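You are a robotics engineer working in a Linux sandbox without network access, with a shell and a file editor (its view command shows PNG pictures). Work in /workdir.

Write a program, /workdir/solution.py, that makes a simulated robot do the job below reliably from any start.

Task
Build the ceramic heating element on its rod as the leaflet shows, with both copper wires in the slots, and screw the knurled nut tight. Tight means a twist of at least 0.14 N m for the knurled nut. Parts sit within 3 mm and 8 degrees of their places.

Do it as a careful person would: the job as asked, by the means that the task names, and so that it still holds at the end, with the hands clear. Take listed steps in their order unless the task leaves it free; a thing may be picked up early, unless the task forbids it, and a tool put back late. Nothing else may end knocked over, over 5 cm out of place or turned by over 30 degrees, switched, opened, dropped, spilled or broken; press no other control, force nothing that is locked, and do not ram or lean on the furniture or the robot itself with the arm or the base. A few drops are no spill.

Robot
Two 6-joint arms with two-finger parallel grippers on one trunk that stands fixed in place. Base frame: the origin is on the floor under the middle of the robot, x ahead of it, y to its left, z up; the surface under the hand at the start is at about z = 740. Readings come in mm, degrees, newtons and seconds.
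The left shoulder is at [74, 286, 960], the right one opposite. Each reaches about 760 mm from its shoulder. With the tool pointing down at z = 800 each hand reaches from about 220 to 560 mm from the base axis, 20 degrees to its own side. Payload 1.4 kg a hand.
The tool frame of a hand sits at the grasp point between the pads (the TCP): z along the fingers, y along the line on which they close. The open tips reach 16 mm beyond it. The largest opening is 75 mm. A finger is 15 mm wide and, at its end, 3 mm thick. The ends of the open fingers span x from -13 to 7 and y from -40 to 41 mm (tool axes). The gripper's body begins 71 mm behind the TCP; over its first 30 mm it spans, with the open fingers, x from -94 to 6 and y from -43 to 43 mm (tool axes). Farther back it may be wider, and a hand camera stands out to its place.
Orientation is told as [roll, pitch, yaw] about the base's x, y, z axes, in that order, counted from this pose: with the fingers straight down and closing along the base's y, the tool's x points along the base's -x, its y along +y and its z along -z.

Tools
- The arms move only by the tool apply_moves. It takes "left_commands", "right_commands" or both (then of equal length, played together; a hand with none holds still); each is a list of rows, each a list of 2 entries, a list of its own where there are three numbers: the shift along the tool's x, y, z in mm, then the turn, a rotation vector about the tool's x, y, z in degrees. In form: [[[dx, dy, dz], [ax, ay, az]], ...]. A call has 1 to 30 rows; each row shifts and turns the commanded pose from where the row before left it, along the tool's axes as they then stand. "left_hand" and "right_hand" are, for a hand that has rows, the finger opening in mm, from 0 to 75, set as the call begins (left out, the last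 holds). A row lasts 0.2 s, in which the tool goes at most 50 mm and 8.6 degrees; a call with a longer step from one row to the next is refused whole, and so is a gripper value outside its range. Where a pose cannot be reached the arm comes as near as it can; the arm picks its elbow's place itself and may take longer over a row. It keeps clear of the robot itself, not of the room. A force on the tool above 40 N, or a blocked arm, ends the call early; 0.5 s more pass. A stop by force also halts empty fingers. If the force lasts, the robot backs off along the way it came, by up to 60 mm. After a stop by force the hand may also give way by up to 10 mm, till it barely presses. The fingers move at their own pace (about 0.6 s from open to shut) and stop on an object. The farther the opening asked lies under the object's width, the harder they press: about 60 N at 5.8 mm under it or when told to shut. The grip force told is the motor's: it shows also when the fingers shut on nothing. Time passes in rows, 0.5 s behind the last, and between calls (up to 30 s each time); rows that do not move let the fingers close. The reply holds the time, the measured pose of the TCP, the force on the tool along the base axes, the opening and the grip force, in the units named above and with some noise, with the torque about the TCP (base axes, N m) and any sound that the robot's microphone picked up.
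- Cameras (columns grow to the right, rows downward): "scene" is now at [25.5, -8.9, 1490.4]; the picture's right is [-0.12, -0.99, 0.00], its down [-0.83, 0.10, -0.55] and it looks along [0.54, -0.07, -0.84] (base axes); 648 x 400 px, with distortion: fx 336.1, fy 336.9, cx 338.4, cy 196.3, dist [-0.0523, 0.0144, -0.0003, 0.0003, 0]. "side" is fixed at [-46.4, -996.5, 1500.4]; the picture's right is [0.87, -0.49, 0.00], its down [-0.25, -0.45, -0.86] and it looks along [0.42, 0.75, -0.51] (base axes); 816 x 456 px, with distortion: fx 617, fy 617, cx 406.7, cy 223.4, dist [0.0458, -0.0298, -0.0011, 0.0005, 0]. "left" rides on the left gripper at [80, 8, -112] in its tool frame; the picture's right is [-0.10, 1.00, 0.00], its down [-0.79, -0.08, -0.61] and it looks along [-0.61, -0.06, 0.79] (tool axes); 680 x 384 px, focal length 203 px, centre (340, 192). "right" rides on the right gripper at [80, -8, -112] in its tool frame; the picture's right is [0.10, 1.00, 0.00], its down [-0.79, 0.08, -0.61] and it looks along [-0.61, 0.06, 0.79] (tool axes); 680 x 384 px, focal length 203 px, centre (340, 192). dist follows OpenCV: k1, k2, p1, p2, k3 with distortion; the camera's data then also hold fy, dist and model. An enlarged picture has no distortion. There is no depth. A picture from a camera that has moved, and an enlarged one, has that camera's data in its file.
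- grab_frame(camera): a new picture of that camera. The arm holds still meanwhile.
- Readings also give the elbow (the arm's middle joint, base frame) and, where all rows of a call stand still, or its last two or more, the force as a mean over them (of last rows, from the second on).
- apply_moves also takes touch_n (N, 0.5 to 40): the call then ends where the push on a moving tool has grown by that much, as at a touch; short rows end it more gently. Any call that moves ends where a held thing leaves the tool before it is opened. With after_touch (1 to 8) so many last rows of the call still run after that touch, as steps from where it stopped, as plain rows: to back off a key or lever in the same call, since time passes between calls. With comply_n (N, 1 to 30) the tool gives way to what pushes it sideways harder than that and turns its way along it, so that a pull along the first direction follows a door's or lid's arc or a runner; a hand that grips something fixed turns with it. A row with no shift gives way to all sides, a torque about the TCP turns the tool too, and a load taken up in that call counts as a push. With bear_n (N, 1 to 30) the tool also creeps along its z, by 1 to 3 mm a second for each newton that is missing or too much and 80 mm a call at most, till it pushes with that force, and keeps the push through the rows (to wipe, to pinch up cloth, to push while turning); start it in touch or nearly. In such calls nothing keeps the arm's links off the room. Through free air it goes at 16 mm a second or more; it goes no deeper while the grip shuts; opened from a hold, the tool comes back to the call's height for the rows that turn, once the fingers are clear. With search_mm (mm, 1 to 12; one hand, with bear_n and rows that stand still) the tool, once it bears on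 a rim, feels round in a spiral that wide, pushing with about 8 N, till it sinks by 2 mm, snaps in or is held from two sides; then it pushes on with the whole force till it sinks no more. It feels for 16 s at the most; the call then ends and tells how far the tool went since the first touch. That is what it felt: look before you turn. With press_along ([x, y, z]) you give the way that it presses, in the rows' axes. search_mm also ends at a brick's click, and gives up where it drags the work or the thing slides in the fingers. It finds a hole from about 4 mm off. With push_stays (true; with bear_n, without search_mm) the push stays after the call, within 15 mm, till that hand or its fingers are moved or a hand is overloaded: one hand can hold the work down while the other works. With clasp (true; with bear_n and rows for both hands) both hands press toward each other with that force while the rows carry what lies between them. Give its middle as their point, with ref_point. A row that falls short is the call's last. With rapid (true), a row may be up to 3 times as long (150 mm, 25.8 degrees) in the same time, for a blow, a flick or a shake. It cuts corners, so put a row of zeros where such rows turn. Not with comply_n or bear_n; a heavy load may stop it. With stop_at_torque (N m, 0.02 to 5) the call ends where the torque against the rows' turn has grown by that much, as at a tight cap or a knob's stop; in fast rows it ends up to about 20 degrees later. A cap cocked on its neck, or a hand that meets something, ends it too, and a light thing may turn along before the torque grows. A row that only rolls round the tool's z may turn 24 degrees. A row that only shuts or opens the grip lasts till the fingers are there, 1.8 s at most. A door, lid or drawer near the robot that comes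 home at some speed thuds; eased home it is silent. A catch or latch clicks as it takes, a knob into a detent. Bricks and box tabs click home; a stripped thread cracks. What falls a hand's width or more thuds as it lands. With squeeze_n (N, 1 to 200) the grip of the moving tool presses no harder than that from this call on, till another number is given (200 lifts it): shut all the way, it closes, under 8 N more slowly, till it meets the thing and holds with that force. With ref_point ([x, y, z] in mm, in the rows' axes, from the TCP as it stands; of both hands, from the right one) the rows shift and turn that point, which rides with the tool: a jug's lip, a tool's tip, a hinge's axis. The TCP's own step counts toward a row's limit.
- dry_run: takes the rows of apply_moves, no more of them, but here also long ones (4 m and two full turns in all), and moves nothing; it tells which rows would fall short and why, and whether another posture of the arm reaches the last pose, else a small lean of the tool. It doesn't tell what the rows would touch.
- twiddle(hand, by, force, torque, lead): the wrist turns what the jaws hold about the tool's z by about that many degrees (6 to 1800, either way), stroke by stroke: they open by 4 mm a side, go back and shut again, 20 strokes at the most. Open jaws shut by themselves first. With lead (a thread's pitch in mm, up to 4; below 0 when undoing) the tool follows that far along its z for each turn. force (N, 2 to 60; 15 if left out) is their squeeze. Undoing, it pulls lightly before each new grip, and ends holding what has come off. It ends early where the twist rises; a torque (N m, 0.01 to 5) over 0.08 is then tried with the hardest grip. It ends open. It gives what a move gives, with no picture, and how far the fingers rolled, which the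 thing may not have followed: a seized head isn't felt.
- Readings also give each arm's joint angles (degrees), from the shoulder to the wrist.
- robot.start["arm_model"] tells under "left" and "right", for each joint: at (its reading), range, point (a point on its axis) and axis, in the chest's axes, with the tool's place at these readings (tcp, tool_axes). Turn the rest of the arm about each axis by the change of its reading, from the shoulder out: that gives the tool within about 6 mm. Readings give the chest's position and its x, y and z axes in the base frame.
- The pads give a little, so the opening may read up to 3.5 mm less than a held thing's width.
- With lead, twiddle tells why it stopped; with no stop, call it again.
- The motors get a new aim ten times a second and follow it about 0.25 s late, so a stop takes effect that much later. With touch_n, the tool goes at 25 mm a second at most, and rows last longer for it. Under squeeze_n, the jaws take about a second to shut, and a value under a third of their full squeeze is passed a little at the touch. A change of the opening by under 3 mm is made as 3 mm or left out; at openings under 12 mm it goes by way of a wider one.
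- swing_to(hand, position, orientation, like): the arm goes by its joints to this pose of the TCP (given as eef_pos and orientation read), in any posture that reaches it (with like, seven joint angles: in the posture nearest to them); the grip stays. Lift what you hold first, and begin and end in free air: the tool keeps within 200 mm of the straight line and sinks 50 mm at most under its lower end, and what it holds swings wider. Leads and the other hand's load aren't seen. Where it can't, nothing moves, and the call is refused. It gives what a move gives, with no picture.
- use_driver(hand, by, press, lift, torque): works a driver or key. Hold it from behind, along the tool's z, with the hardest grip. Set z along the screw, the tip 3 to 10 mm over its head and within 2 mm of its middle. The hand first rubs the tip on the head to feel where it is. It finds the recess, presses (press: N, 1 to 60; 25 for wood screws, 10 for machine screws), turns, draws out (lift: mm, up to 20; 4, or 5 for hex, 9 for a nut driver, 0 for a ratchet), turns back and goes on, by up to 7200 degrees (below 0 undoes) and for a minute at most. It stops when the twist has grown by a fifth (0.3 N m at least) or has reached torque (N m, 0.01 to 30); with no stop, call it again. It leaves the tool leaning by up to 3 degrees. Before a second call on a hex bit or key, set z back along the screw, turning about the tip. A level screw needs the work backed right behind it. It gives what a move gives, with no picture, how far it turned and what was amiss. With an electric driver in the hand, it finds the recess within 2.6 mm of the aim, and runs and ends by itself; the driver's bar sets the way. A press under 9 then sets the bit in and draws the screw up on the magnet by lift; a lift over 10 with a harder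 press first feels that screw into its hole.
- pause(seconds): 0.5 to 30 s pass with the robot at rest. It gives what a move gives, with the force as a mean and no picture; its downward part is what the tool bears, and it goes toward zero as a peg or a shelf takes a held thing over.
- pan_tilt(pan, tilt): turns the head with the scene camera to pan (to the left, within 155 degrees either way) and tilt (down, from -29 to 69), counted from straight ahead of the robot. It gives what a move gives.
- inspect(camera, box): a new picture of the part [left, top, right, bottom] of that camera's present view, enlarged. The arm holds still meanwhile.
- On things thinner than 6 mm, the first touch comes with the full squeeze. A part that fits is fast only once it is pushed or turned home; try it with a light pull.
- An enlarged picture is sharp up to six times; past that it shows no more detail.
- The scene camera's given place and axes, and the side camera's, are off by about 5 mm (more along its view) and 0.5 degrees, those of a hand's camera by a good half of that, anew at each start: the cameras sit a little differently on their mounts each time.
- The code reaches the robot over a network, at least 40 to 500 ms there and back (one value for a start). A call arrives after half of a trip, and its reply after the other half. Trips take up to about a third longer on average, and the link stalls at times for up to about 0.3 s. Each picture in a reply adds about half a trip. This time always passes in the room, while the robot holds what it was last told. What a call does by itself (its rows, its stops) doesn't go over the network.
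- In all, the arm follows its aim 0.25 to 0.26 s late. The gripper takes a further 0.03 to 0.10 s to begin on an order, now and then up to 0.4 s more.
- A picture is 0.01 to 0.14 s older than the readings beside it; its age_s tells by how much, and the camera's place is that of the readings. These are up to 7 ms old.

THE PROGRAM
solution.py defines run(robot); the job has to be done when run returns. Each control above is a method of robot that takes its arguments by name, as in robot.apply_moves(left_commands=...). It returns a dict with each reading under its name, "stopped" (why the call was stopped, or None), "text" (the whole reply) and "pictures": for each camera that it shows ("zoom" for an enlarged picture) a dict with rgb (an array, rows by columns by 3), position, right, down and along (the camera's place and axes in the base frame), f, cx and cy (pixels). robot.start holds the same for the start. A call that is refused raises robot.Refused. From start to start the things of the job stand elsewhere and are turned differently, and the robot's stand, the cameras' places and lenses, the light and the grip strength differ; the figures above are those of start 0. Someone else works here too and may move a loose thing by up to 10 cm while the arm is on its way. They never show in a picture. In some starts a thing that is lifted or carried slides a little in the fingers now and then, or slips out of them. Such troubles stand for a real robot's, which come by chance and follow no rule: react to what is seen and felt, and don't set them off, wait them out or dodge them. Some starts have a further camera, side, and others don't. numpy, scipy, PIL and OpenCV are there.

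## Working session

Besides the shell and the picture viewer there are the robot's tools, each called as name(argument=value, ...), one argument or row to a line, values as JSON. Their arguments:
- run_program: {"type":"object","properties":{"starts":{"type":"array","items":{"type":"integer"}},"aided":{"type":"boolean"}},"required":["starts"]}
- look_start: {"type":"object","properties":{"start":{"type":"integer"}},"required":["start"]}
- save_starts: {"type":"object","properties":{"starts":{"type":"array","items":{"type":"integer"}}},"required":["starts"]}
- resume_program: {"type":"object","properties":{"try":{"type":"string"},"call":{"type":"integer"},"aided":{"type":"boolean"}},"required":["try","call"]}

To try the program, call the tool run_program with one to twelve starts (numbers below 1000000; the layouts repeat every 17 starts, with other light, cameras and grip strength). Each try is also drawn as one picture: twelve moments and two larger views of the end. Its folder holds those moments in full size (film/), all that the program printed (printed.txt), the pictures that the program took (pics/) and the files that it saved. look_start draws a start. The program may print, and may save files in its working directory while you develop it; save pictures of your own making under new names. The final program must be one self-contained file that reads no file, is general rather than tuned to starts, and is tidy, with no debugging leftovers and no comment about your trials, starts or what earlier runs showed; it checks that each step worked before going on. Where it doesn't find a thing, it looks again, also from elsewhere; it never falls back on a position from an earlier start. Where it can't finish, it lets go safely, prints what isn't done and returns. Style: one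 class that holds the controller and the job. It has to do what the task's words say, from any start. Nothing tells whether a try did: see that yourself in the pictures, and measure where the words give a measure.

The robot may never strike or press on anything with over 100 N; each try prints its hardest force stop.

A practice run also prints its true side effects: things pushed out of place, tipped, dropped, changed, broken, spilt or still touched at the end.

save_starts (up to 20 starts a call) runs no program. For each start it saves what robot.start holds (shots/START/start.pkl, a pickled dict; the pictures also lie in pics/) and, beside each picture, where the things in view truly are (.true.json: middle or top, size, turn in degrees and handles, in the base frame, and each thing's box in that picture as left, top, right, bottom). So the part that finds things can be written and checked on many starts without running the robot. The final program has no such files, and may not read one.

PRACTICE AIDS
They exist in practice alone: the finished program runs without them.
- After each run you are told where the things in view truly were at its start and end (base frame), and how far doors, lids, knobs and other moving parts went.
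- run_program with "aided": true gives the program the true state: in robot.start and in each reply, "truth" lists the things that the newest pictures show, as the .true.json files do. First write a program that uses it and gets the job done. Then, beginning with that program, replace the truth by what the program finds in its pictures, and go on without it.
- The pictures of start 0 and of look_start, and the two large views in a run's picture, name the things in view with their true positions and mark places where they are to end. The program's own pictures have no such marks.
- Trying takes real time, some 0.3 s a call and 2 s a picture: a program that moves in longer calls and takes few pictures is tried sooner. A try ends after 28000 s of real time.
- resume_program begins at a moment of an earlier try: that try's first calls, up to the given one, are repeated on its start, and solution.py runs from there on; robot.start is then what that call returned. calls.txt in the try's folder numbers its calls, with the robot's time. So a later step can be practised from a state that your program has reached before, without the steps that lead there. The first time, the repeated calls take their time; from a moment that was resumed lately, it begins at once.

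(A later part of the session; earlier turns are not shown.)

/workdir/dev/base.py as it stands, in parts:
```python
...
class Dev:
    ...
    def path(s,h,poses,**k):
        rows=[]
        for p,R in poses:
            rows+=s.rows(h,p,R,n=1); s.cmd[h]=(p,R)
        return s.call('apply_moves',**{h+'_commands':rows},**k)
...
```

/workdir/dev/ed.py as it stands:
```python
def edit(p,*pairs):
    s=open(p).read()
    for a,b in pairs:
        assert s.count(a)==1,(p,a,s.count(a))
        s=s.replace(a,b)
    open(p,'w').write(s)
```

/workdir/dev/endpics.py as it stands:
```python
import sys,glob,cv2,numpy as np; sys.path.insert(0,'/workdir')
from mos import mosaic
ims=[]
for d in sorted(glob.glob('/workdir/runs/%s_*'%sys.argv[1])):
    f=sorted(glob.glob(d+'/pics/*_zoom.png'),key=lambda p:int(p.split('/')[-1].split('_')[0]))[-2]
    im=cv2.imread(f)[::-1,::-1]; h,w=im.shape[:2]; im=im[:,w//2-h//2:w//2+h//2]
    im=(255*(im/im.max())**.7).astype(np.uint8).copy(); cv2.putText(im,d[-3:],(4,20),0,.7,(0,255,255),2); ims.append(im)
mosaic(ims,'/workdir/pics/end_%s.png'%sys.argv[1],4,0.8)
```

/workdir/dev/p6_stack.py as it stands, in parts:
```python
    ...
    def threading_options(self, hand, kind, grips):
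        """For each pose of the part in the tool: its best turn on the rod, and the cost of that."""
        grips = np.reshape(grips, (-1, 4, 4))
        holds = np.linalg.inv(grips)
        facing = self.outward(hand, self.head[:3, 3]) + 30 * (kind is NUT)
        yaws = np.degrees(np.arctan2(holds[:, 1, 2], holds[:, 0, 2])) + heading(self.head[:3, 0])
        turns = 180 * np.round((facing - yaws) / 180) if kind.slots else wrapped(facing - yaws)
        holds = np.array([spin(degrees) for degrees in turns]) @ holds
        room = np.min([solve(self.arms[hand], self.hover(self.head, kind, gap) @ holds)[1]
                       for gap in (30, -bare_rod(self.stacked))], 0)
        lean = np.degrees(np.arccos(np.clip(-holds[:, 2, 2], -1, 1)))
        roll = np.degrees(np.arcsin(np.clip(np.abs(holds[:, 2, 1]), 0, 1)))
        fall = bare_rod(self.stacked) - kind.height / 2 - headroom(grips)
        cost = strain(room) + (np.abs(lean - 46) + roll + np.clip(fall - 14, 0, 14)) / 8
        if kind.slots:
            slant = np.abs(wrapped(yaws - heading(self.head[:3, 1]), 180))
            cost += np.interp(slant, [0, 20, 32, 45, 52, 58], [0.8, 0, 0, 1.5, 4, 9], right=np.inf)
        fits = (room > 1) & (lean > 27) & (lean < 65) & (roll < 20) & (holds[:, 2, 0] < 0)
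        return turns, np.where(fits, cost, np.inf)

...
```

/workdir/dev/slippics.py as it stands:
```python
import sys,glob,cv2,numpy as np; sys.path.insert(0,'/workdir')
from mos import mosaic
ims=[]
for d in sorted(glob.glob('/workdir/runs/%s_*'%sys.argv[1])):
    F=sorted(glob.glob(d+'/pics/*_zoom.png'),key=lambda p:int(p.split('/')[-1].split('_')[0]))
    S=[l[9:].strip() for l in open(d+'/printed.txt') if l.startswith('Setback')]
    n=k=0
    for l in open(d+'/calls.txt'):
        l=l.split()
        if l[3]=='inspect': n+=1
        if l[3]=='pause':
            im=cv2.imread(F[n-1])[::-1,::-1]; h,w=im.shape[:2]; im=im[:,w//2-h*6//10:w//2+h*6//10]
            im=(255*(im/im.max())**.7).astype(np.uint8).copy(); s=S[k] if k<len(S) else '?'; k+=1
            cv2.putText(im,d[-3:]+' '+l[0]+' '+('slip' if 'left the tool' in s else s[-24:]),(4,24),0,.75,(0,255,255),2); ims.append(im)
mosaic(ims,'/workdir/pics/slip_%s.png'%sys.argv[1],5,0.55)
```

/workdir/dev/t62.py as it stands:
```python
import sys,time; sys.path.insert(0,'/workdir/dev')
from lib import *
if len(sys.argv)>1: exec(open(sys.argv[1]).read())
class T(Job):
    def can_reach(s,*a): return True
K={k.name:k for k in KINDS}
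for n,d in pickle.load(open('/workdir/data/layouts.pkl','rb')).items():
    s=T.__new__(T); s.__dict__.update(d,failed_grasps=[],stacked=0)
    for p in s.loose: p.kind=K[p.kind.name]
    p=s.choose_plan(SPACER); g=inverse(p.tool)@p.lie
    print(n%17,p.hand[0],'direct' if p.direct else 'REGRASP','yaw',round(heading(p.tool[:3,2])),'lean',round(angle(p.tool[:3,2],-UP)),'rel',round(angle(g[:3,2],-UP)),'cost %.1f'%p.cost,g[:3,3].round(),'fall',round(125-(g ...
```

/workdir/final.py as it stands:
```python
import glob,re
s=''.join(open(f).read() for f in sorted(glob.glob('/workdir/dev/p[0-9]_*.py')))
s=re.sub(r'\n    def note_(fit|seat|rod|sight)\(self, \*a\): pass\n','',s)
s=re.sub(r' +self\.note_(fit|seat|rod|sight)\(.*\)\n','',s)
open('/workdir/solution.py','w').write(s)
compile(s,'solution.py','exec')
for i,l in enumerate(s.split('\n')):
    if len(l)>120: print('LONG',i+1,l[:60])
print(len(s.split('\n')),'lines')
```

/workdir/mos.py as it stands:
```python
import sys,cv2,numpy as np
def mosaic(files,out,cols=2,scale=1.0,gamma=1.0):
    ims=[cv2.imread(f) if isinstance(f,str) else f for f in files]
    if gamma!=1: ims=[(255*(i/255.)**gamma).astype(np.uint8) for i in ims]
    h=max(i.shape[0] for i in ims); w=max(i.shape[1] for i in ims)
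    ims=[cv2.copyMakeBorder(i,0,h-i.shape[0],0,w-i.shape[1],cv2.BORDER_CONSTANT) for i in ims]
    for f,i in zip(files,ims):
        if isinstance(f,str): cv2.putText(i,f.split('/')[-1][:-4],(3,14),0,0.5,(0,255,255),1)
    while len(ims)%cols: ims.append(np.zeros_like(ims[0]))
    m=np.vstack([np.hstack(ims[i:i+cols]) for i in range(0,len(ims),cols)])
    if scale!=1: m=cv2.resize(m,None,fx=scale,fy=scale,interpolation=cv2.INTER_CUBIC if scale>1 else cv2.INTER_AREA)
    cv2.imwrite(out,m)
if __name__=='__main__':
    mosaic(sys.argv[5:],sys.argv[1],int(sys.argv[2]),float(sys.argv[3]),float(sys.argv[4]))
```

View /workdir/pics/m2.png

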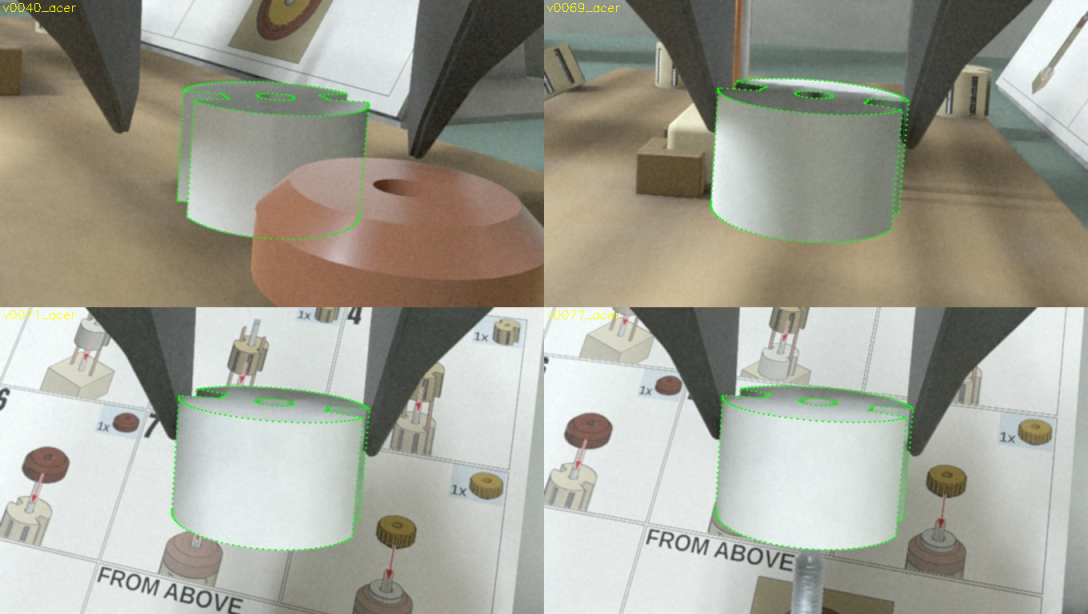

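```bash
cd /workdir && python3 - <<'EOF'
import sys; sys.path.insert(0,'dev')
from ed import edit
edit('dev/p6_stack.py',('np.clip(fall - 14, 0, 14)','np.clip(fall - 16, 0, 12)'))
EOF
python3 dev/t62.py | cut -c1-90; python3 final.py && cp solution.py bak/final_c.py && diff bak/final_b.py solution.py; python3 -m pyflakes solution.py 2>&1 | head
```

```text
0 l direct yaw -92 lean 42 rel 55 cost 4.8 [ 6.  0. 12.] fall 2 [ 2. 18. 70.]
1 l direct yaw -95 lean 50 rel 50 cost 1.3 [ 6. -0. 13.] fall 16 [ 8. 15. 57.]
9 l direct yaw -80 lean 50 rel 50 cost 0.8 [ 6.  0. 13.] fall 16 [ 8. 15. 20.]
10 l direct yaw -104 lean 50 rel 50 cost 1.3 [ 6.  0. 13.] fall 16 [ 8. 15. 94.]
11 r direct yaw 52 lean 46 rel 46 cost 1.2 [ 6.  0. 13.] fall 24 [ 8. 16. 58.]
15 l direct yaw -30 lean 50 rel 50 cost 0.8 [ 6.  0. 13.] fall 16 [ 8. 15. 45.]
16 l REGRASP yaw -20 lean 46 rel 81 cost 8.2 [ 7. -0. 11.] fall -315 [ 8. 17. 27.]
5 r direct yaw 19 lean 46 rel 46 cost 1.6 [ 7.  0. 15.] fall 21 [ 10.  15. 122.]
0 r direct yaw 59 lean 55 rel 45 cost 5.3 [ 7.  0. 17.] fall 18 [  2.  14. 156.]
16 l REGRASP yaw -24 lean 46 rel 79 cost 7.9 [ 7. -0. 11.] fall -231 [ 9. 16. 24.]
2 r direct yaw 47 lean 50 rel 50 cost 0.8 [ 6.  0. 13.] fall 16 [  8.  15. 164.]
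3 r direct yaw -50 lean 50 rel 50 cost 1.8 [ 7.  0. 15.] fall 13 [10. 16. 53.]
4 r direct yaw -86 lean 46 rel 46 cost 5.3 [ 7.  0. 15.] fall 21 [10. 14.  7.]
6 l direct yaw -27 lean 50 rel 50 cost 0.5 [ 6.  0. 13.] fall 16 [  8.  22. 172.]
7 l direct yaw -57 lean 50 rel 50 cost 1.2 [ 6. -0. 13.] fall 16 [ 8. 15. 45.]
8 l direct yaw -59 lean 50 rel 50 cost 3.6 [ 6.  0. 13.] fall 16 [ 8. 22.  5.]
12 r direct yaw -44 lean 50 rel 50 cost 2.3 [ 6. -0. 13.] fall 16 [ 8. 15. 57.]
13 l direct yaw 27 lean 50 rel 50 cost 1.1 [ 6.  0. 13.] fall 16 [  8.  15. 147.]
1566 lines
200c200
<                  solid([(3.6, 11), (18, 11), (18, -11), (3.6, -11)], slots=True))
---
>                  solid([(3.6, 11), (18, 11), (18, -11), (3.6, -11)], slots=True), waist=4.0)
490a491,497
> def evidence(view, kind, fit):
>     """How much of the picture's edges a fit explains. One that turns the slots out of sight has less to show."""
>     cell = 1.5 * view.f / length(fit.pose[:3, 3] - view.eye)
>     cells = np.unique(np.round(outline(view, kind.model, fit.pose)[1] / cell), axis=0)
>     return (fit.score + agreement(view, kind, fit) - 0.4) * len(cells)
> 
> 
493,497c500,506
<     rivals = [refine(view, kind.model, fit.pose @ spin(degrees), doubt, (4, 3, 2, 2))
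<               for degrees in range(15, 180 * kind.slots, 15)]
<     if not kind.flips:
<         rivals.append(locate(view, kind.model, [fit.pose @ overturn(kind)], 5, doubt))
<     return max([fit, *rivals], key=lambda rival: rival.score + (1 if kind.slots else 3) * agreement(view, kind, rival))
---
>     if kind.slots:
>         spun = [refine(view, kind.model, fit.pose @ spin(by), doubt, (4, 3, 2, 2)) for by in range(15, 180, 15)]
>         return max(fit, *spun, key=partial(evidence, view, kind))
>     if kind.flips:
>         return fit
>     overturned = locate(view, kind.model, [fit.pose @ overturn(kind)], 5, doubt)
>     return max(fit, overturned, key=lambda rival: rival.score + 3 * agreement(view, kind, rival))
501c510
<     """A round part's turn about its axis cannot be seen: it keeps the one it had."""
---
>     """Of the turns about its axis in which a part looks the same, the nearest to the one it had."""
503c512
<         return pose
---
>         return pose if pose[:3, 0] @ earlier[:3, 0] > 0 else pose @ spin(180)
669a679
> FREE_DEPTH = 57.5  # how far behind the TCP a thing between the fingers is well clear of the palm
686a697,701
> def headroom(grips):
>     """How far the rod's tip may pass beyond the middle of a part that has this pose in the tool."""
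>     return np.minimum((grips[..., 2, 3] + FREE_DEPTH) / np.maximum(np.abs(grips[..., 2, 2]), 0.1), 114)
> 
> 
1048c1063,1064
<         holds = np.linalg.inv(np.reshape(grips, (-1, 4, 4)))
---
>         grips = np.reshape(grips, (-1, 4, 4))
>         holds = np.linalg.inv(grips)
1057c1073,1074
<         cost = strain(room) + np.abs(lean - 46) / 8 + roll / 8
---
>         fall = bare_rod(self.stacked) - kind.height / 2 - headroom(grips)
>         cost = strain(room) + (np.abs(lean - 46) + roll + np.clip(fall - 16, 0, 12)) / 8
1376,1377c1393
<         tool = inverse(head) @ self.tool(hand)
<         fingertip = place(tool, [7, 0, 16])[2]
---
>         fingertip = place(inverse(head) @ self.tool(hand), [7, 0, 16])[2]
1379c1395
<         to_palm = fingertip + np.interp(angle(tool[:3, 2], -UP), [27, 46, 60], [85, 104, 125])
---
>         to_palm = self.underside(head)[2] + kind.height / 2 + headroom(self.load.grip)
python3.13: No module named pyflakes
```

run_program(
  starts=[339,340,341,342,343,344,345,346,347,348,349,350],
)

```text
start 339: the program ran to its end; ended at 1079 s after 712 calls; force stops 0; side effects: none; picture: runs/049_start339/film.png
truly, at the start (base frame, mm): cold spacer middle [659.0, 27.0, 759.0], turned -62.0 degrees; wound bobbin middle [554.0, 206.0, 766.0], turned -111.0 degrees; wound bobbin middle [399.0, 154.0, 766.0], turned 72.0 degrees; wound bobbin middle [468.0, 249.0, 754.0], turned -129.0 degrees; end disc middle [550.0, -260.0, 767.0], turned -90.0 degrees; thick washer middle [460.0, -160.0, 763.0], turned -90.0 degrees; knurled nut middle [496.0, -330.0, 752.0], turned -4.0 degrees; blue t-shirt middle [472.0, -498.0, 784.0], its own corners (two of the hem, then the upper outer ends) [[378.0, -506.0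, 743.0], [482.0, -479.0, 742.0], [391.0, -626.0, 752.0], [403.0, -438.0, 741.0]], the middle of its top edge [582.0, -529.0, 744.0], 12% lying open; folded blue t-shirt middle [381.0, -852.0, 769.0], turned -89.0 degrees; folded blue t-shirt middle [387.0, -848.0, 749.0], turned -91.0 degrees
truly, at the end (base frame, mm): cold spacer middle [520.0, -50.0, 789.0], turned -91.0 degrees; wound bobbin middle [521.0, -50.0, 842.0], turned -93.0 degrees; wound bobbin middle [521.0, -51.0, 814.0], turned 87.0 degrees; wound bobbin middle [520.0, -50.0, 870.0], turned -93.0 degrees; end disc middle [520.0, -50.0, 890.0], turned 7.0 degrees; thick washer middle [520.0, -50.0, 898.0], turned -100.0 degrees; knurled nut middle [521.0, -50.0, 908.0], turned -139.0 degrees; blue t-shirt middle [472.0, -497.0, 783.0], its own corners (two of the hem, then the upper outer ends) [[378.0, -506.0, 743.0], [482.0, -479.0, 742.0], [391.0, -627.0, 752.0], [403.0, -438.0, 741.0]], the middle of its top edge [582.0, -529.0, 744.0], 12% lying open
Setback: the hand does not get to the knurled nut
Setback: the knurled nut sits badly in the fingers
Setback: stopped in row 7 (right hand): the held thing left the tool; the commanded pose is now the measured one
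The nut is seated and withstands a twist of 0.32 N m.
The element is built and its nut is tight.

start 340: the program ran to its end; ended at 1076 s after 560 calls; force stops 0; side effects: none; picture: runs/049_start340/film.png
truly, at the start (base frame, mm): cold spacer middle [382.0, 55.0, 760.0], turned 141.0 degrees; wound bobbin middle [493.0, 160.0, 766.0], turned -31.0 degrees; wound bobbin middle [571.0, -28.0, 766.0], turned 73.0 degrees; wound bobbin middle [686.0, -137.0, 757.0], turned -87.0 degrees; end disc middle [550.0, -310.0, 767.0], turned -90.0 degrees; thick washer middle [460.0, -210.0, 763.0], turned -90.0 degrees; knurled nut middle [396.0, -57.0, 759.0], turned -78.0 degrees; blue t-shirt middle [472.0, -548.0, 784.0], its own corners (two of the hem, then the upper outer ends) [[378.0, -556.0, 743.0], [482.0, -529.0, 742.0], [391.0, -676.0, 752.0], [403.0, -488.0, 741.0]], the middle of its top edge [582.0, -579.0, 744.0], 12% lying open
truly, at the end (base frame, mm): cold spacer middle [520.0, -100.0, 789.0], turned 87.0 degrees; wound bobbin middle [520.0, -100.0, 814.0], turned -92.0 degrees; wound bobbin middle [520.0, -100.0, 842.0], turned 88.0 degrees; wound bobbin middle [520.0, -100.0, 870.0], turned -92.0 degrees; end disc middle [520.0, -100.0, 890.0], turned -98.0 degrees; thick washer middle [520.0, -100.0, 898.0], turned -156.0 degrees; knurled nut middle [520.0, -100.0, 908.0], turned -127.0 degrees; blue t-shirt middle [472.0, -548.0, 784.0], its own corners (two of the hem, then the upper outer ends) [[378.0, -556.0, 743.0], [482.0, -529.0, 742.0], [391.0, -676.0, 752.0], [403.0, -488.0, 741.0]], the middle of its top edge [582.0, -579.0, 744.0], 12% lying open
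Setback: the wound bobbin is not where it was
The nut is seated and withstands a twist of 0.31 N m.
The element is built and its nut is tight.

start 341: the program ran to its end; ended at 831 s after 463 calls; force stops 0; side effects: none; picture: runs/049_start341/film.png
truly, at the start (base frame, mm): cold spacer middle [503.0, 117.0, 763.0], turned 6.0 degrees; wound bobbin middle [411.0, 176.0, 766.0], turned 101.0 degrees; wound bobbin middle [479.0, 189.0, 766.0], turned 7.0 degrees; wound bobbin middle [569.0, -74.0, 766.0], turned -65.0 degrees; end disc middle [550.0, -210.0, 767.0], turned -90.0 degrees; thick washer middle [460.0, -110.0, 763.0], turned -90.0 degrees; knurled nut middle [509.0, -163.0, 759.0], turned -168.0 degrees; blue t-shirt middle [472.0, -448.0, 784.0], its own corners (two of the hem, then the upper outer ends) [[378.0, -456.0, 743.0], [482.0, -429.0, 742.0], [391.0, -576.0, 752.0], [403.0, -388.0, 741.0]], the middle of its top edge [582.0, -479.0, 744.0], 12% lying open; element head middle [520.0, 0.0, 833.0], turned -90.0 degrees; element kit board middle [520.0, 0.0, 754.0], turned -90.0 degrees; folded blue t-shirt middle [381.0, -802.0, 769.0], turned -89.0 degrees; folded blue t-shirt middle [387.0, -798.0, 749.0], turned -91.0 degrees
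truly, at the end (base frame, mm): cold spacer middle [520.0, -1.0, 789.0], turned 90.0 degrees; wound bobbin middle [520.0, -1.0, 814.0], turned 90.0 degrees; wound bobbin middle [520.0, -1.0, 870.0], turned -92.0 degrees; wound bobbin middle [520.0, -1.0, 842.0], turned -91.0 degrees; end disc middle [520.0, 0.0, 890.0], turned 13.0 degrees; thick washer middle [520.0, 0.0, 898.0], turned -90.0 degrees; knurled nut middle [520.0, 0.0, 908.0], turned -164.0 degrees; blue t-shirt middle [472.0, -448.0, 784.0], its own corners (two of the hem, then the upper outer ends) [[378.0, -456.0, 743.0], [482.0, -429.0, 742.0], [391.0, -576.0, 752.0], [403.0, -388.0, 741.0]], the middle of its top edge [582.0, -479.0, 744.0], 12% lying open
The nut is seated and withstands a twist of 0.30 N m.
The element is built and its nut is tight.

start 342: the program ran to its end; ended at 991 s after 502 calls; force stops 0; side effects: none; picture: runs/049_start342/film.png
truly, at the start (base frame, mm): cold spacer middle [513.0, 13.0, 763.0], turned -66.0 degrees; wound bobbin middle [608.0, -222.0, 766.0], turned 89.0 degrees; wound bobbin middle [471.0, 128.0, 766.0], turned 112.0 degrees; wound bobbin middle [625.0, -94.0, 766.0], turned 67.0 degrees; end disc middle [550.0, -310.0, 767.0], turned -90.0 degrees; thick washer middle [460.0, -210.0, 763.0], turned -90.0 degrees; knurled nut middle [394.0, -264.0, 759.0], turned 111.0 degrees; blue t-shirt middle [472.0, -548.0, 784.0], its own corners (two of the hem, then the upper outer ends) [[378.0, -556.0, 743.0], [482.0, -529.0, 742.0], [391.0, -676.0, 752.0], [403.0, -488.0, 741.0]], the middle of its top edge [582.0, -579.0, 744.0], 12% lying open; element head middle [520.0, -100.0, 833.0], turned -90.0 degrees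; element kit board middle [520.0, -100.0, 754.0], turned -90.0 degrees
truly, at the end (base frame, mm): cold spacer middle [520.0, -100.0, 789.0], turned -92.0 degrees; wound bobbin middle [521.0, -101.0, 842.0], turned 88.0 degrees; wound bobbin middle [520.0, -101.0, 814.0], turned 92.0 degrees; wound bobbin middle [521.0, -101.0, 870.0], turned 88.0 degrees; end disc middle [520.0, -101.0, 890.0], turned -101.0 degrees; thick washer middle [520.0, -101.0, 898.0], turned -73.0 degrees; knurled nut middle [520.0, -100.0, 908.0], turned -160.0 degrees; blue t-shirt middle [472.0, -548.0, 784.0], its own corners (two of the hem, then the upper outer ends) [[378.0, -556.0, 743.0], [482.0, -529.0, 742.0], [391.0, -676.0, 752.0], [403.0, -488.0, 741.0]], the middle of its top edge [582.0, -579.0, 744.0], 12% lying open
The nut is seated and withstands a twist of 0.50 N m.
The element is built and its nut is tight.

start 343: the program ran to its end; ended at 767 s after 499 calls; force stops 0; side effects: none; picture: runs/049_start343/film.png
truly, at the start (base frame, mm): cold spacer middle [624.0, -198.0, 763.0], turned -177.0 degrees; wound bobbin middle [472.0, 154.0, 766.0], turned 71.0 degrees; wound bobbin middle [408.0, 180.0, 766.0], turned -130.0 degrees; wound bobbin middle [525.0, 188.0, 766.0], turned -2.0 degrees; end disc middle [550.0, -210.0, 767.0], turned -90.0 degrees; thick washer middle [460.0, -110.0, 763.0], turned -90.0 degrees; knurled nut middle [372.0, -66.0, 747.0], turned 1.0 degrees; blue t-shirt middle [472.0, -448.0, 784.0], its own corners (two of the hem, then the upper outer ends) [[378.0, -456.0, 743.0], [482.0, -429.0, 742.0], [391.0, -576.0, 752.0], [403.0, -388.0, 741.0]], the middle of its top edge [582.0, -479.0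, 744.0], 12% lying open; element head middle [520.0, 0.0, 833.0], turned -90.0 degrees; element kit board middle [520.0, 0.0, 754.0], turned -90.0 degrees
truly, at the end (base frame, mm): cold spacer middle [520.0, -1.0, 789.0], turned -95.0 degrees; wound bobbin middle [520.0, -1.0, 814.0], turned 89.0 degrees; wound bobbin middle [520.0, 0.0, 870.0], turned -90.0 degrees; wound bobbin middle [520.0, -1.0, 842.0], turned -91.0 degrees; end disc middle [520.0, 0.0, 890.0], turned -97.0 degrees; thick washer middle [520.0, 0.0, 898.0], turned -81.0 degrees; knurled nut middle [520.0, 0.0, 908.0], turned -7.0 degrees; blue t-shirt middle [472.0, -448.0, 784.0], its own corners (two of the hem, then the upper outer ends) [[378.0, -456.0, 743.0], [482.0, -429.0, 742.0], [391.0, -576.0, 752.0], [403.0, -388.0, 741.0]], the middle of its top edge [582.0, -479.0, 744.0], 12% lying open
The nut is seated and withstands a twist of 0.41 N m.
The element is built and its nut is tight.

start 344: the program ran to its end; ended at 1007 s after 629 calls; force stops 0; side effects: none; picture: runs/049_start344/film.png
truly, at the start (base frame, mm): cold spacer middle [569.0, -308.0, 751.0], turned -11.0 degrees; wound bobbin middle [573.0, -81.0, 766.0], turned 169.0 degrees; wound bobbin middle [461.0, 229.0, 766.0], turned -165.0 degrees; wound bobbin middle [584.0, 214.0, 766.0], turned 56.0 degrees; end disc middle [550.0, -210.0, 767.0], turned -90.0 degrees; thick washer middle [460.0, -110.0, 763.0], turned -90.0 degrees; knurled nut middle [370.0, -33.0, 747.0], turned 41.0 degrees; element head middle [520.0, 0.0, 833.0], turned -90.0 degrees; blue t-shirt middle [472.0, -448.0, 784.0], its own corners (two of the hem, then the upper outer ends) [[378.0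, -456.0, 743.0], [482.0, -429.0, 742.0], [391.0, -576.0, 752.0], [403.0, -388.0, 741.0]], the middle of its top edge [582.0, -479.0, 744.0], 12% lying open; element kit board middle [520.0, 0.0, 754.0], turned -90.0 degrees
truly, at the end (base frame, mm): cold spacer middle [519.0, -1.0, 789.0], turned 88.0 degrees; wound bobbin middle [519.0, 0.0, 870.0], turned 89.0 degrees; wound bobbin middle [519.0, 0.0, 842.0], turned 89.0 degrees; wound bobbin middle [519.0, 0.0, 814.0], turned 89.0 degrees; end disc middle [519.0, 0.0, 890.0], turned -96.0 degrees; thick washer middle [519.0, 0.0, 898.0], turned -71.0 degrees; knurled nut middle [520.0, 0.0, 908.0], turned 100.0 degrees; blue t-shirt middle [472.0, -448.0, 784.0], its own corners (two of the hem, then the upper outer ends) [[378.0, -456.0, 743.0], [482.0, -429.0, 742.0], [391.0, -576.0, 752.0], [403.0, -388.0, 741.0]], the middle of its top edge [582.0, -479.0, 744.0], 12% lying open
Setback: stopped in row 5 (right hand): the held thing left the tool; the commanded pose is now the measured one
Setback: stopped in row 1 (right hand): the held thing left the tool; the commanded pose is now the measured one
Setback: stopped in row 4 (left hand): the held thing left the tool; the commanded pose is now the measured one
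The nut is seated and withstands a twist of 0.34 N m.
The element is built and its nut is tight.

start 345: the program ran to its end; ended at 957 s after 507 calls; force stops 0; side effects: none; picture: runs/049_start345/film.png
truly, at the start (base frame, mm): cold spacer middle [567.0, -76.0, 763.0], turned 77.0 degrees; wound bobbin middle [467.0, 259.0, 766.0], turned 63.0 degrees; wound bobbin middle [535.0, 290.0, 754.0], turned 109.0 degrees; wound bobbin middle [620.0, 64.0, 766.0], turned 128.0 degrees; end disc middle [550.0, -210.0, 767.0], turned -90.0 degrees; thick washer middle [460.0, -110.0, 763.0], turned -90.0 degrees; knurled nut middle [505.0, -90.0, 759.0], turned 41.0 degrees; blue t-shirt middle [472.0, -448.0, 784.0], its own corners (two of the hem, then the upper outer ends) [[378.0, -456.0, 743.0], [482.0, -429.0, 742.0], [391.0, -576.0, 752.0], [403.0, -388.0, 741.0]], the middle of its top edge [582.0, -479.0, 744.0], 12% lying open; element head middle [520.0, 0.0, 833.0], turned -90.0 degrees; element kit board middle [520.0, 0.0, 754.0], turned -90.0 degrees; folded blue t-shirt middle [381.0, -802.0, 769.0], turned -89.0 degrees; folded blue t-shirt middle [387.0, -798.0, 749.0], turned -91.0 degrees
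truly, at the end (base frame, mm): cold spacer middle [520.0, 0.0, 789.0], turned 88.0 degrees; wound bobbin middle [520.0, 0.0, 814.0], turned 88.0 degrees; wound bobbin middle [520.0, 0.0, 870.0], turned 92.0 degrees; wound bobbin middle [520.0, 0.0, 842.0], turned 90.0 degrees; end disc middle [519.0, 0.0, 890.0], turned -92.0 degrees; thick washer middle [519.0, 0.0, 898.0], turned -127.0 degrees; knurled nut middle [520.0, 0.0, 908.0], turned 27.0 degrees; blue t-shirt middle [472.0, -448.0, 784.0], its own corners (two of the hem, then the upper outer ends) [[378.0, -456.0, 743.0], [482.0, -429.0, 742.0], [391.0, -576.0, 752.0], [403.0, -388.0, 741.0]], the middle of its top edge [582.0, -479.0, 744.0], 12% lying open
The nut is seated and withstands a twist of 0.42 N m.
The element is built and its nut is tight.

start 346: the program ran to its end; ended at 942 s after 560 calls; force stops 0; side effects: none; picture: runs/049_start346/film.png
truly, at the start (base frame, mm): cold spacer middle [409.0, 85.0, 763.0], turned 91.0 degrees; wound bobbin middle [391.0, 189.0, 766.0], turned -62.0 degrees; wound bobbin middle [511.0, 291.0, 754.0], turned 76.0 degrees; wound bobbin middle [597.0, 18.0, 766.0], turned 17.0 degrees; end disc middle [550.0, -210.0, 767.0], turned -90.0 degrees; thick washer middle [460.0, -110.0, 763.0], turned -90.0 degrees; knurled nut middle [420.0, -261.0, 759.0], turned 51.0 degrees; blue t-shirt middle [472.0, -448.0, 784.0], its own corners (two of the hem, then the upper outer ends) [[378.0, -456.0, 743.0], [482.0, -429.0, 742.0], [391.0, -576.0, 752.0], [403.0, -388.0, 741.0]], the middle of its top edge [582.0, -479.0, 744.0], 12% lying open; element head middle [520.0, 0.0, 833.0], turned -90.0 degrees; element kit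 board middle [520.0, 0.0, 754.0], turned -90.0 degrees; folded blue t-shirt middle [381.0, -802.0, 769.0], turned -89.0 degrees; folded blue t-shirt middle [387.0, -798.0, 749.0], turned -91.0 degrees
truly, at the end (base frame, mm): cold spacer middle [520.0, -1.0, 789.0], turned 90.0 degrees; wound bobbin middle [521.0, 0.0, 814.0], turned -92.0 degrees; wound bobbin middle [521.0, 0.0, 870.0], turned 85.0 degrees; wound bobbin middle [521.0, -1.0, 842.0], turned 89.0 degrees; end disc middle [521.0, 0.0, 890.0], turned -109.0 degrees; thick washer middle [521.0, 0.0, 898.0], turned -164.0 degrees; knurled nut middle [520.0, 0.0, 908.0], turned 149.0 degrees; blue t-shirt middle [472.0, -448.0, 784.0], its own corners (two of the hem, then the upper outer ends) [[378.0, -456.0, 743.0], [482.0, -429.0, 742.0], [391.0, -576.0, 752.0], [403.0, -388.0, 741.0]], the middle of its top edge [582.0, -479.0, 744.0], 12% lying open
The nut is seated and withstands a twist of 0.39 N m.
The element is built and its nut is tight.

start 347: the program ran to its end; ended at 873 s after 528 calls; force stops 0; side effects: none; picture: runs/049_start347/film.png
truly, at the start (base frame, mm): cold spacer middle [630.0, 21.0, 763.0], turned -130.0 degrees; wound bobbin middle [638.0, -77.0, 766.0], turned 67.0 degrees; wound bobbin middle [430.0, 197.0, 766.0], turned -140.0 degrees; wound bobbin middle [539.0, 85.0, 766.0], turned -39.0 degrees; end disc middle [550.0, -210.0, 767.0], turned -90.0 degrees; thick washer middle [460.0, -110.0, 763.0], turned -90.0 degrees; knurled nut middle [402.0, -158.0, 759.0], turned 49.0 degrees; element head middle [520.0, 0.0, 833.0], turned -90.0 degrees; element kit board middle [520.0, 0.0, 754.0], turned -90.0 degrees;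 blue t-shirt middle [472.0, -448.0, 784.0], its own corners (two of the hem, then the upper outer ends) [[378.0, -456.0, 743.0], [482.0, -429.0, 742.0], [391.0, -576.0, 752.0], [403.0, -388.0, 741.0]], the middle of its top edge [582.0, -479.0, 744.0], 12% lying open
truly, at the end (base frame, mm): cold spacer middle [520.0, 0.0, 789.0], turned -85.0 degrees; wound bobbin middle [519.0, 0.0, 842.0], turned 88.0 degrees; wound bobbin middle [519.0, 0.0, 814.0], turned -91.0 degrees; wound bobbin middle [519.0, 0.0, 870.0], turned -92.0 degrees; end disc middle [519.0, -1.0, 890.0], turned -99.0 degrees; thick washer middle [520.0, 0.0, 898.0], turned -117.0 degrees; knurled nut middle [520.0, 0.0, 908.0], turned 90.0 degrees; blue t-shirt middle [472.0, -448.0, 784.0], its own corners (two of the hem, then the upper outer ends) [[378.0, -456.0, 743.0], [482.0, -429.0, 742.0], [391.0, -576.0, 752.0], [403.0, -388.0, 741.0]], the middle of its top edge [582.0, -479.0, 744.0], 12% lying open
Setback: stopped in row 5 (left hand): the held thing left the tool; the commanded pose is now the measured one
Setback: stopped in row 5 (right hand): the held thing left the tool; the commanded pose is now the measured one
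The nut is seated and withstands a twist of 0.40 N m.
The element is built and its nut is tight.

start 348: the program ran to its end; ended at 835 s after 533 calls; force stops 0; side effects: none; picture: runs/049_start348/film.png
truly, at the start (base frame, mm): cold spacer middle [631.0, 189.0, 763.0], turned 15.0 degrees; wound bobbin middle [552.0, 241.0, 766.0], turned 51.0 degrees; wound bobbin middle [540.0, 125.0, 766.0], turned 151.0 degrees; wound bobbin middle [447.0, 208.0, 766.0], turned -11.0 degrees; end disc middle [550.0, -210.0, 767.0], turned -90.0 degrees; thick washer middle [460.0, -110.0, 763.0], turned -90.0 degrees; knurled nut middle [400.0, 37.0, 759.0], turned -75.0 degrees; element head middle [520.0, 0.0, 833.0], turned -90.0 degrees; element kit board middle [520.0, 0.0, 754.0], turned -90.0 degrees; blue t-shirt middle [472.0, -448.0, 784.0], its own corners (two of the hem, then the upper outer ends) [[378.0, -456.0, 743.0], [482.0, -429.0, 742.0], [391.0, -576.0, 752.0], [403.0, -388.0, 741.0]], the middle of its top edge [582.0, -479.0, 744.0], 12% lying open
truly, at the end (base frame, mm): cold spacer middle [521.0, -1.0, 789.0], turned 93.0 degrees; wound bobbin middle [520.0, 0.0, 842.0], turned 89.0 degrees; wound bobbin middle [520.0, 0.0, 870.0], turned 89.0 degrees; wound bobbin middle [520.0, 0.0, 814.0], turned -91.0 degrees; end disc middle [520.0, 0.0, 890.0], turned -101.0 degrees; thick washer middle [520.0, -1.0, 898.0], turned -81.0 degrees; knurled nut middle [520.0, 0.0, 908.0], turned 4.0 degrees; blue t-shirt middle [472.0, -448.0, 784.0], its own corners (two of the hem, then the upper outer ends) [[378.0, -456.0, 743.0], [482.0, -429.0, 742.0], [391.0, -576.0, 752.0], [403.0, -388.0, 741.0]], the middle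 of its top edge [582.0, -479.0, 744.0], 12% lying open
Setback: the wound bobbin is not where it was
The nut is seated and withstands a twist of 0.29 N m.
The element is built and its nut is tight.

start 349: the program ran to its end; ended at 1188 s after 668 calls; force stops 0; side effects: none; picture: runs/049_start349/film.png
truly, at the start (base frame, mm): cold spacer middle [415.0, 204.0, 763.0], turned 168.0 degrees; wound bobbin middle [639.0, 39.0, 766.0], turned 137.0 degrees; wound bobbin middle [401.0, 139.0, 766.0], turned 95.0 degrees; wound bobbin middle [622.0, -62.0, 766.0], turned 75.0 degrees; end disc middle [550.0, -160.0, 767.0], turned -90.0 degrees; thick washer middle [460.0, -60.0, 763.0], turned -90.0 degrees; knurled nut middle [466.0, -231.0, 749.0], turned -84.0 degrees; blue t-shirt middle [472.0, -398.0, 784.0], its own corners (two of the hem, then the upper outer ends) [[378.0, -406.0, 743.0], [482.0, -379.0, 742.0], [391.0, -526.0, 752.0], [403.0, -338.0, 741.0]], the middle of its top edge [582.0, -429.0, 744.0], 12% lying open; element head middle [520.0, 50.0, 833.0], turned -90.0 degrees; element kit board middle [520.0, 50.0, 754.0], turned -90.0 degrees; folded blue t-shirt middle [381.0, -752.0, 769.0], turned -89.0 degrees; folded blue t-shirt middle [387.0, -748.0, 749.0], turned -91.0 degrees
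truly, at the end (base frame, mm): cold spacer middle [520.0, 49.0, 789.0], turned -89.0 degrees; wound bobbin middle [520.0, 49.0, 870.0], turned 84.0 degrees; wound bobbin middle [520.0, 49.0, 814.0], turned 83.0 degrees; wound bobbin middle [520.0, 49.0, 842.0], turned 93.0 degrees; end disc middle [520.0, 49.0, 890.0], turned -48.0 degrees; thick washer middle [520.0, 49.0, 898.0], turned -167.0 degrees; knurled nut middle [520.0, 50.0, 908.0], turned 64.0 degrees; blue t-shirt middle [472.0, -398.0, 784.0], its own corners (two of the hem, then the upper outer ends) [[378.0, -406.0, 743.0], [482.0, -379.0, 742.0], [391.0, -526.0, 752.0], [403.0, -338.0, 741.0]], the middle of its top edge [582.0, -429.0, 744.0], 12% lying open
Setback: the wound bobbin does not show in the fingers
Setback: the wound bobbin is not where it was
The nut is seated and withstands a twist of 0.37 N m.
The element is built and its nut is tight.

start 350: the program ran to its end; ended at 1198 s after 589 calls; force stops 0; side effects: none; picture: runs/049_start350/film.png
truly, at the start (base frame, mm): cold spacer middle [493.0, 83.0, 763.0], turned -6.0 degrees; wound bobbin middle [515.0, 283.0, 761.0], turned 55.0 degrees; wound bobbin middle [485.0, 183.0, 766.0], turned 21.0 degrees; wound bobbin middle [619.0, 214.0, 766.0], turned -43.0 degrees; end disc middle [550.0, -210.0, 767.0], turned -90.0 degrees; thick washer middle [460.0, -110.0, 763.0], turned -90.0 degrees; knurled nut middle [436.0, 20.0, 759.0], turned 94.0 degrees; blue t-shirt middle [472.0, -448.0, 784.0], its own corners (two of the hem, then the upper outer ends) [[378.0, -456.0, 743.0], [482.0, -429.0, 742.0], [391.0, -576.0, 752.0], [403.0, -388.0, 741.0]], the middle of its top edge [582.0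, -479.0, 744.0], 12% lying open; folded blue t-shirt middle [381.0, -802.0, 769.0], turned -89.0 degrees; folded blue t-shirt middle [387.0, -798.0, 749.0], turned -91.0 degrees
truly, at the end (base frame, mm): cold spacer middle [520.0, -1.0, 789.0], turned 86.0 degrees; wound bobbin middle [521.0, 0.0, 870.0], turned 92.0 degrees; wound bobbin middle [520.0, -1.0, 814.0], turned 88.0 degrees; wound bobbin middle [520.0, 0.0, 842.0], turned -91.0 degrees; end disc middle [520.0, 0.0, 890.0], turned -54.0 degrees; thick washer middle [520.0, -1.0, 898.0], turned -97.0 degrees; knurled nut middle [520.0, 0.0, 908.0], turned 172.0 degrees; blue t-shirt middle [472.0, -448.0, 784.0], its own corners (two of the hem, then the upper outer ends) [[378.0, -456.0, 743.0], [482.0, -429.0, 742.0], [391.0, -576.0, 752.0], [403.0, -388.0, 741.0]], the middle of its top edge [582.0, -479.0, 744.0], 12% lying open
The nut is seated and withstands a twist of 0.47 N m.
The element is built and its nut is tight.
```

```bash
cd /workdir; python3 dev/endpics.py 049; python3 dev/slippics.py 049
```

```text
(no output)
```

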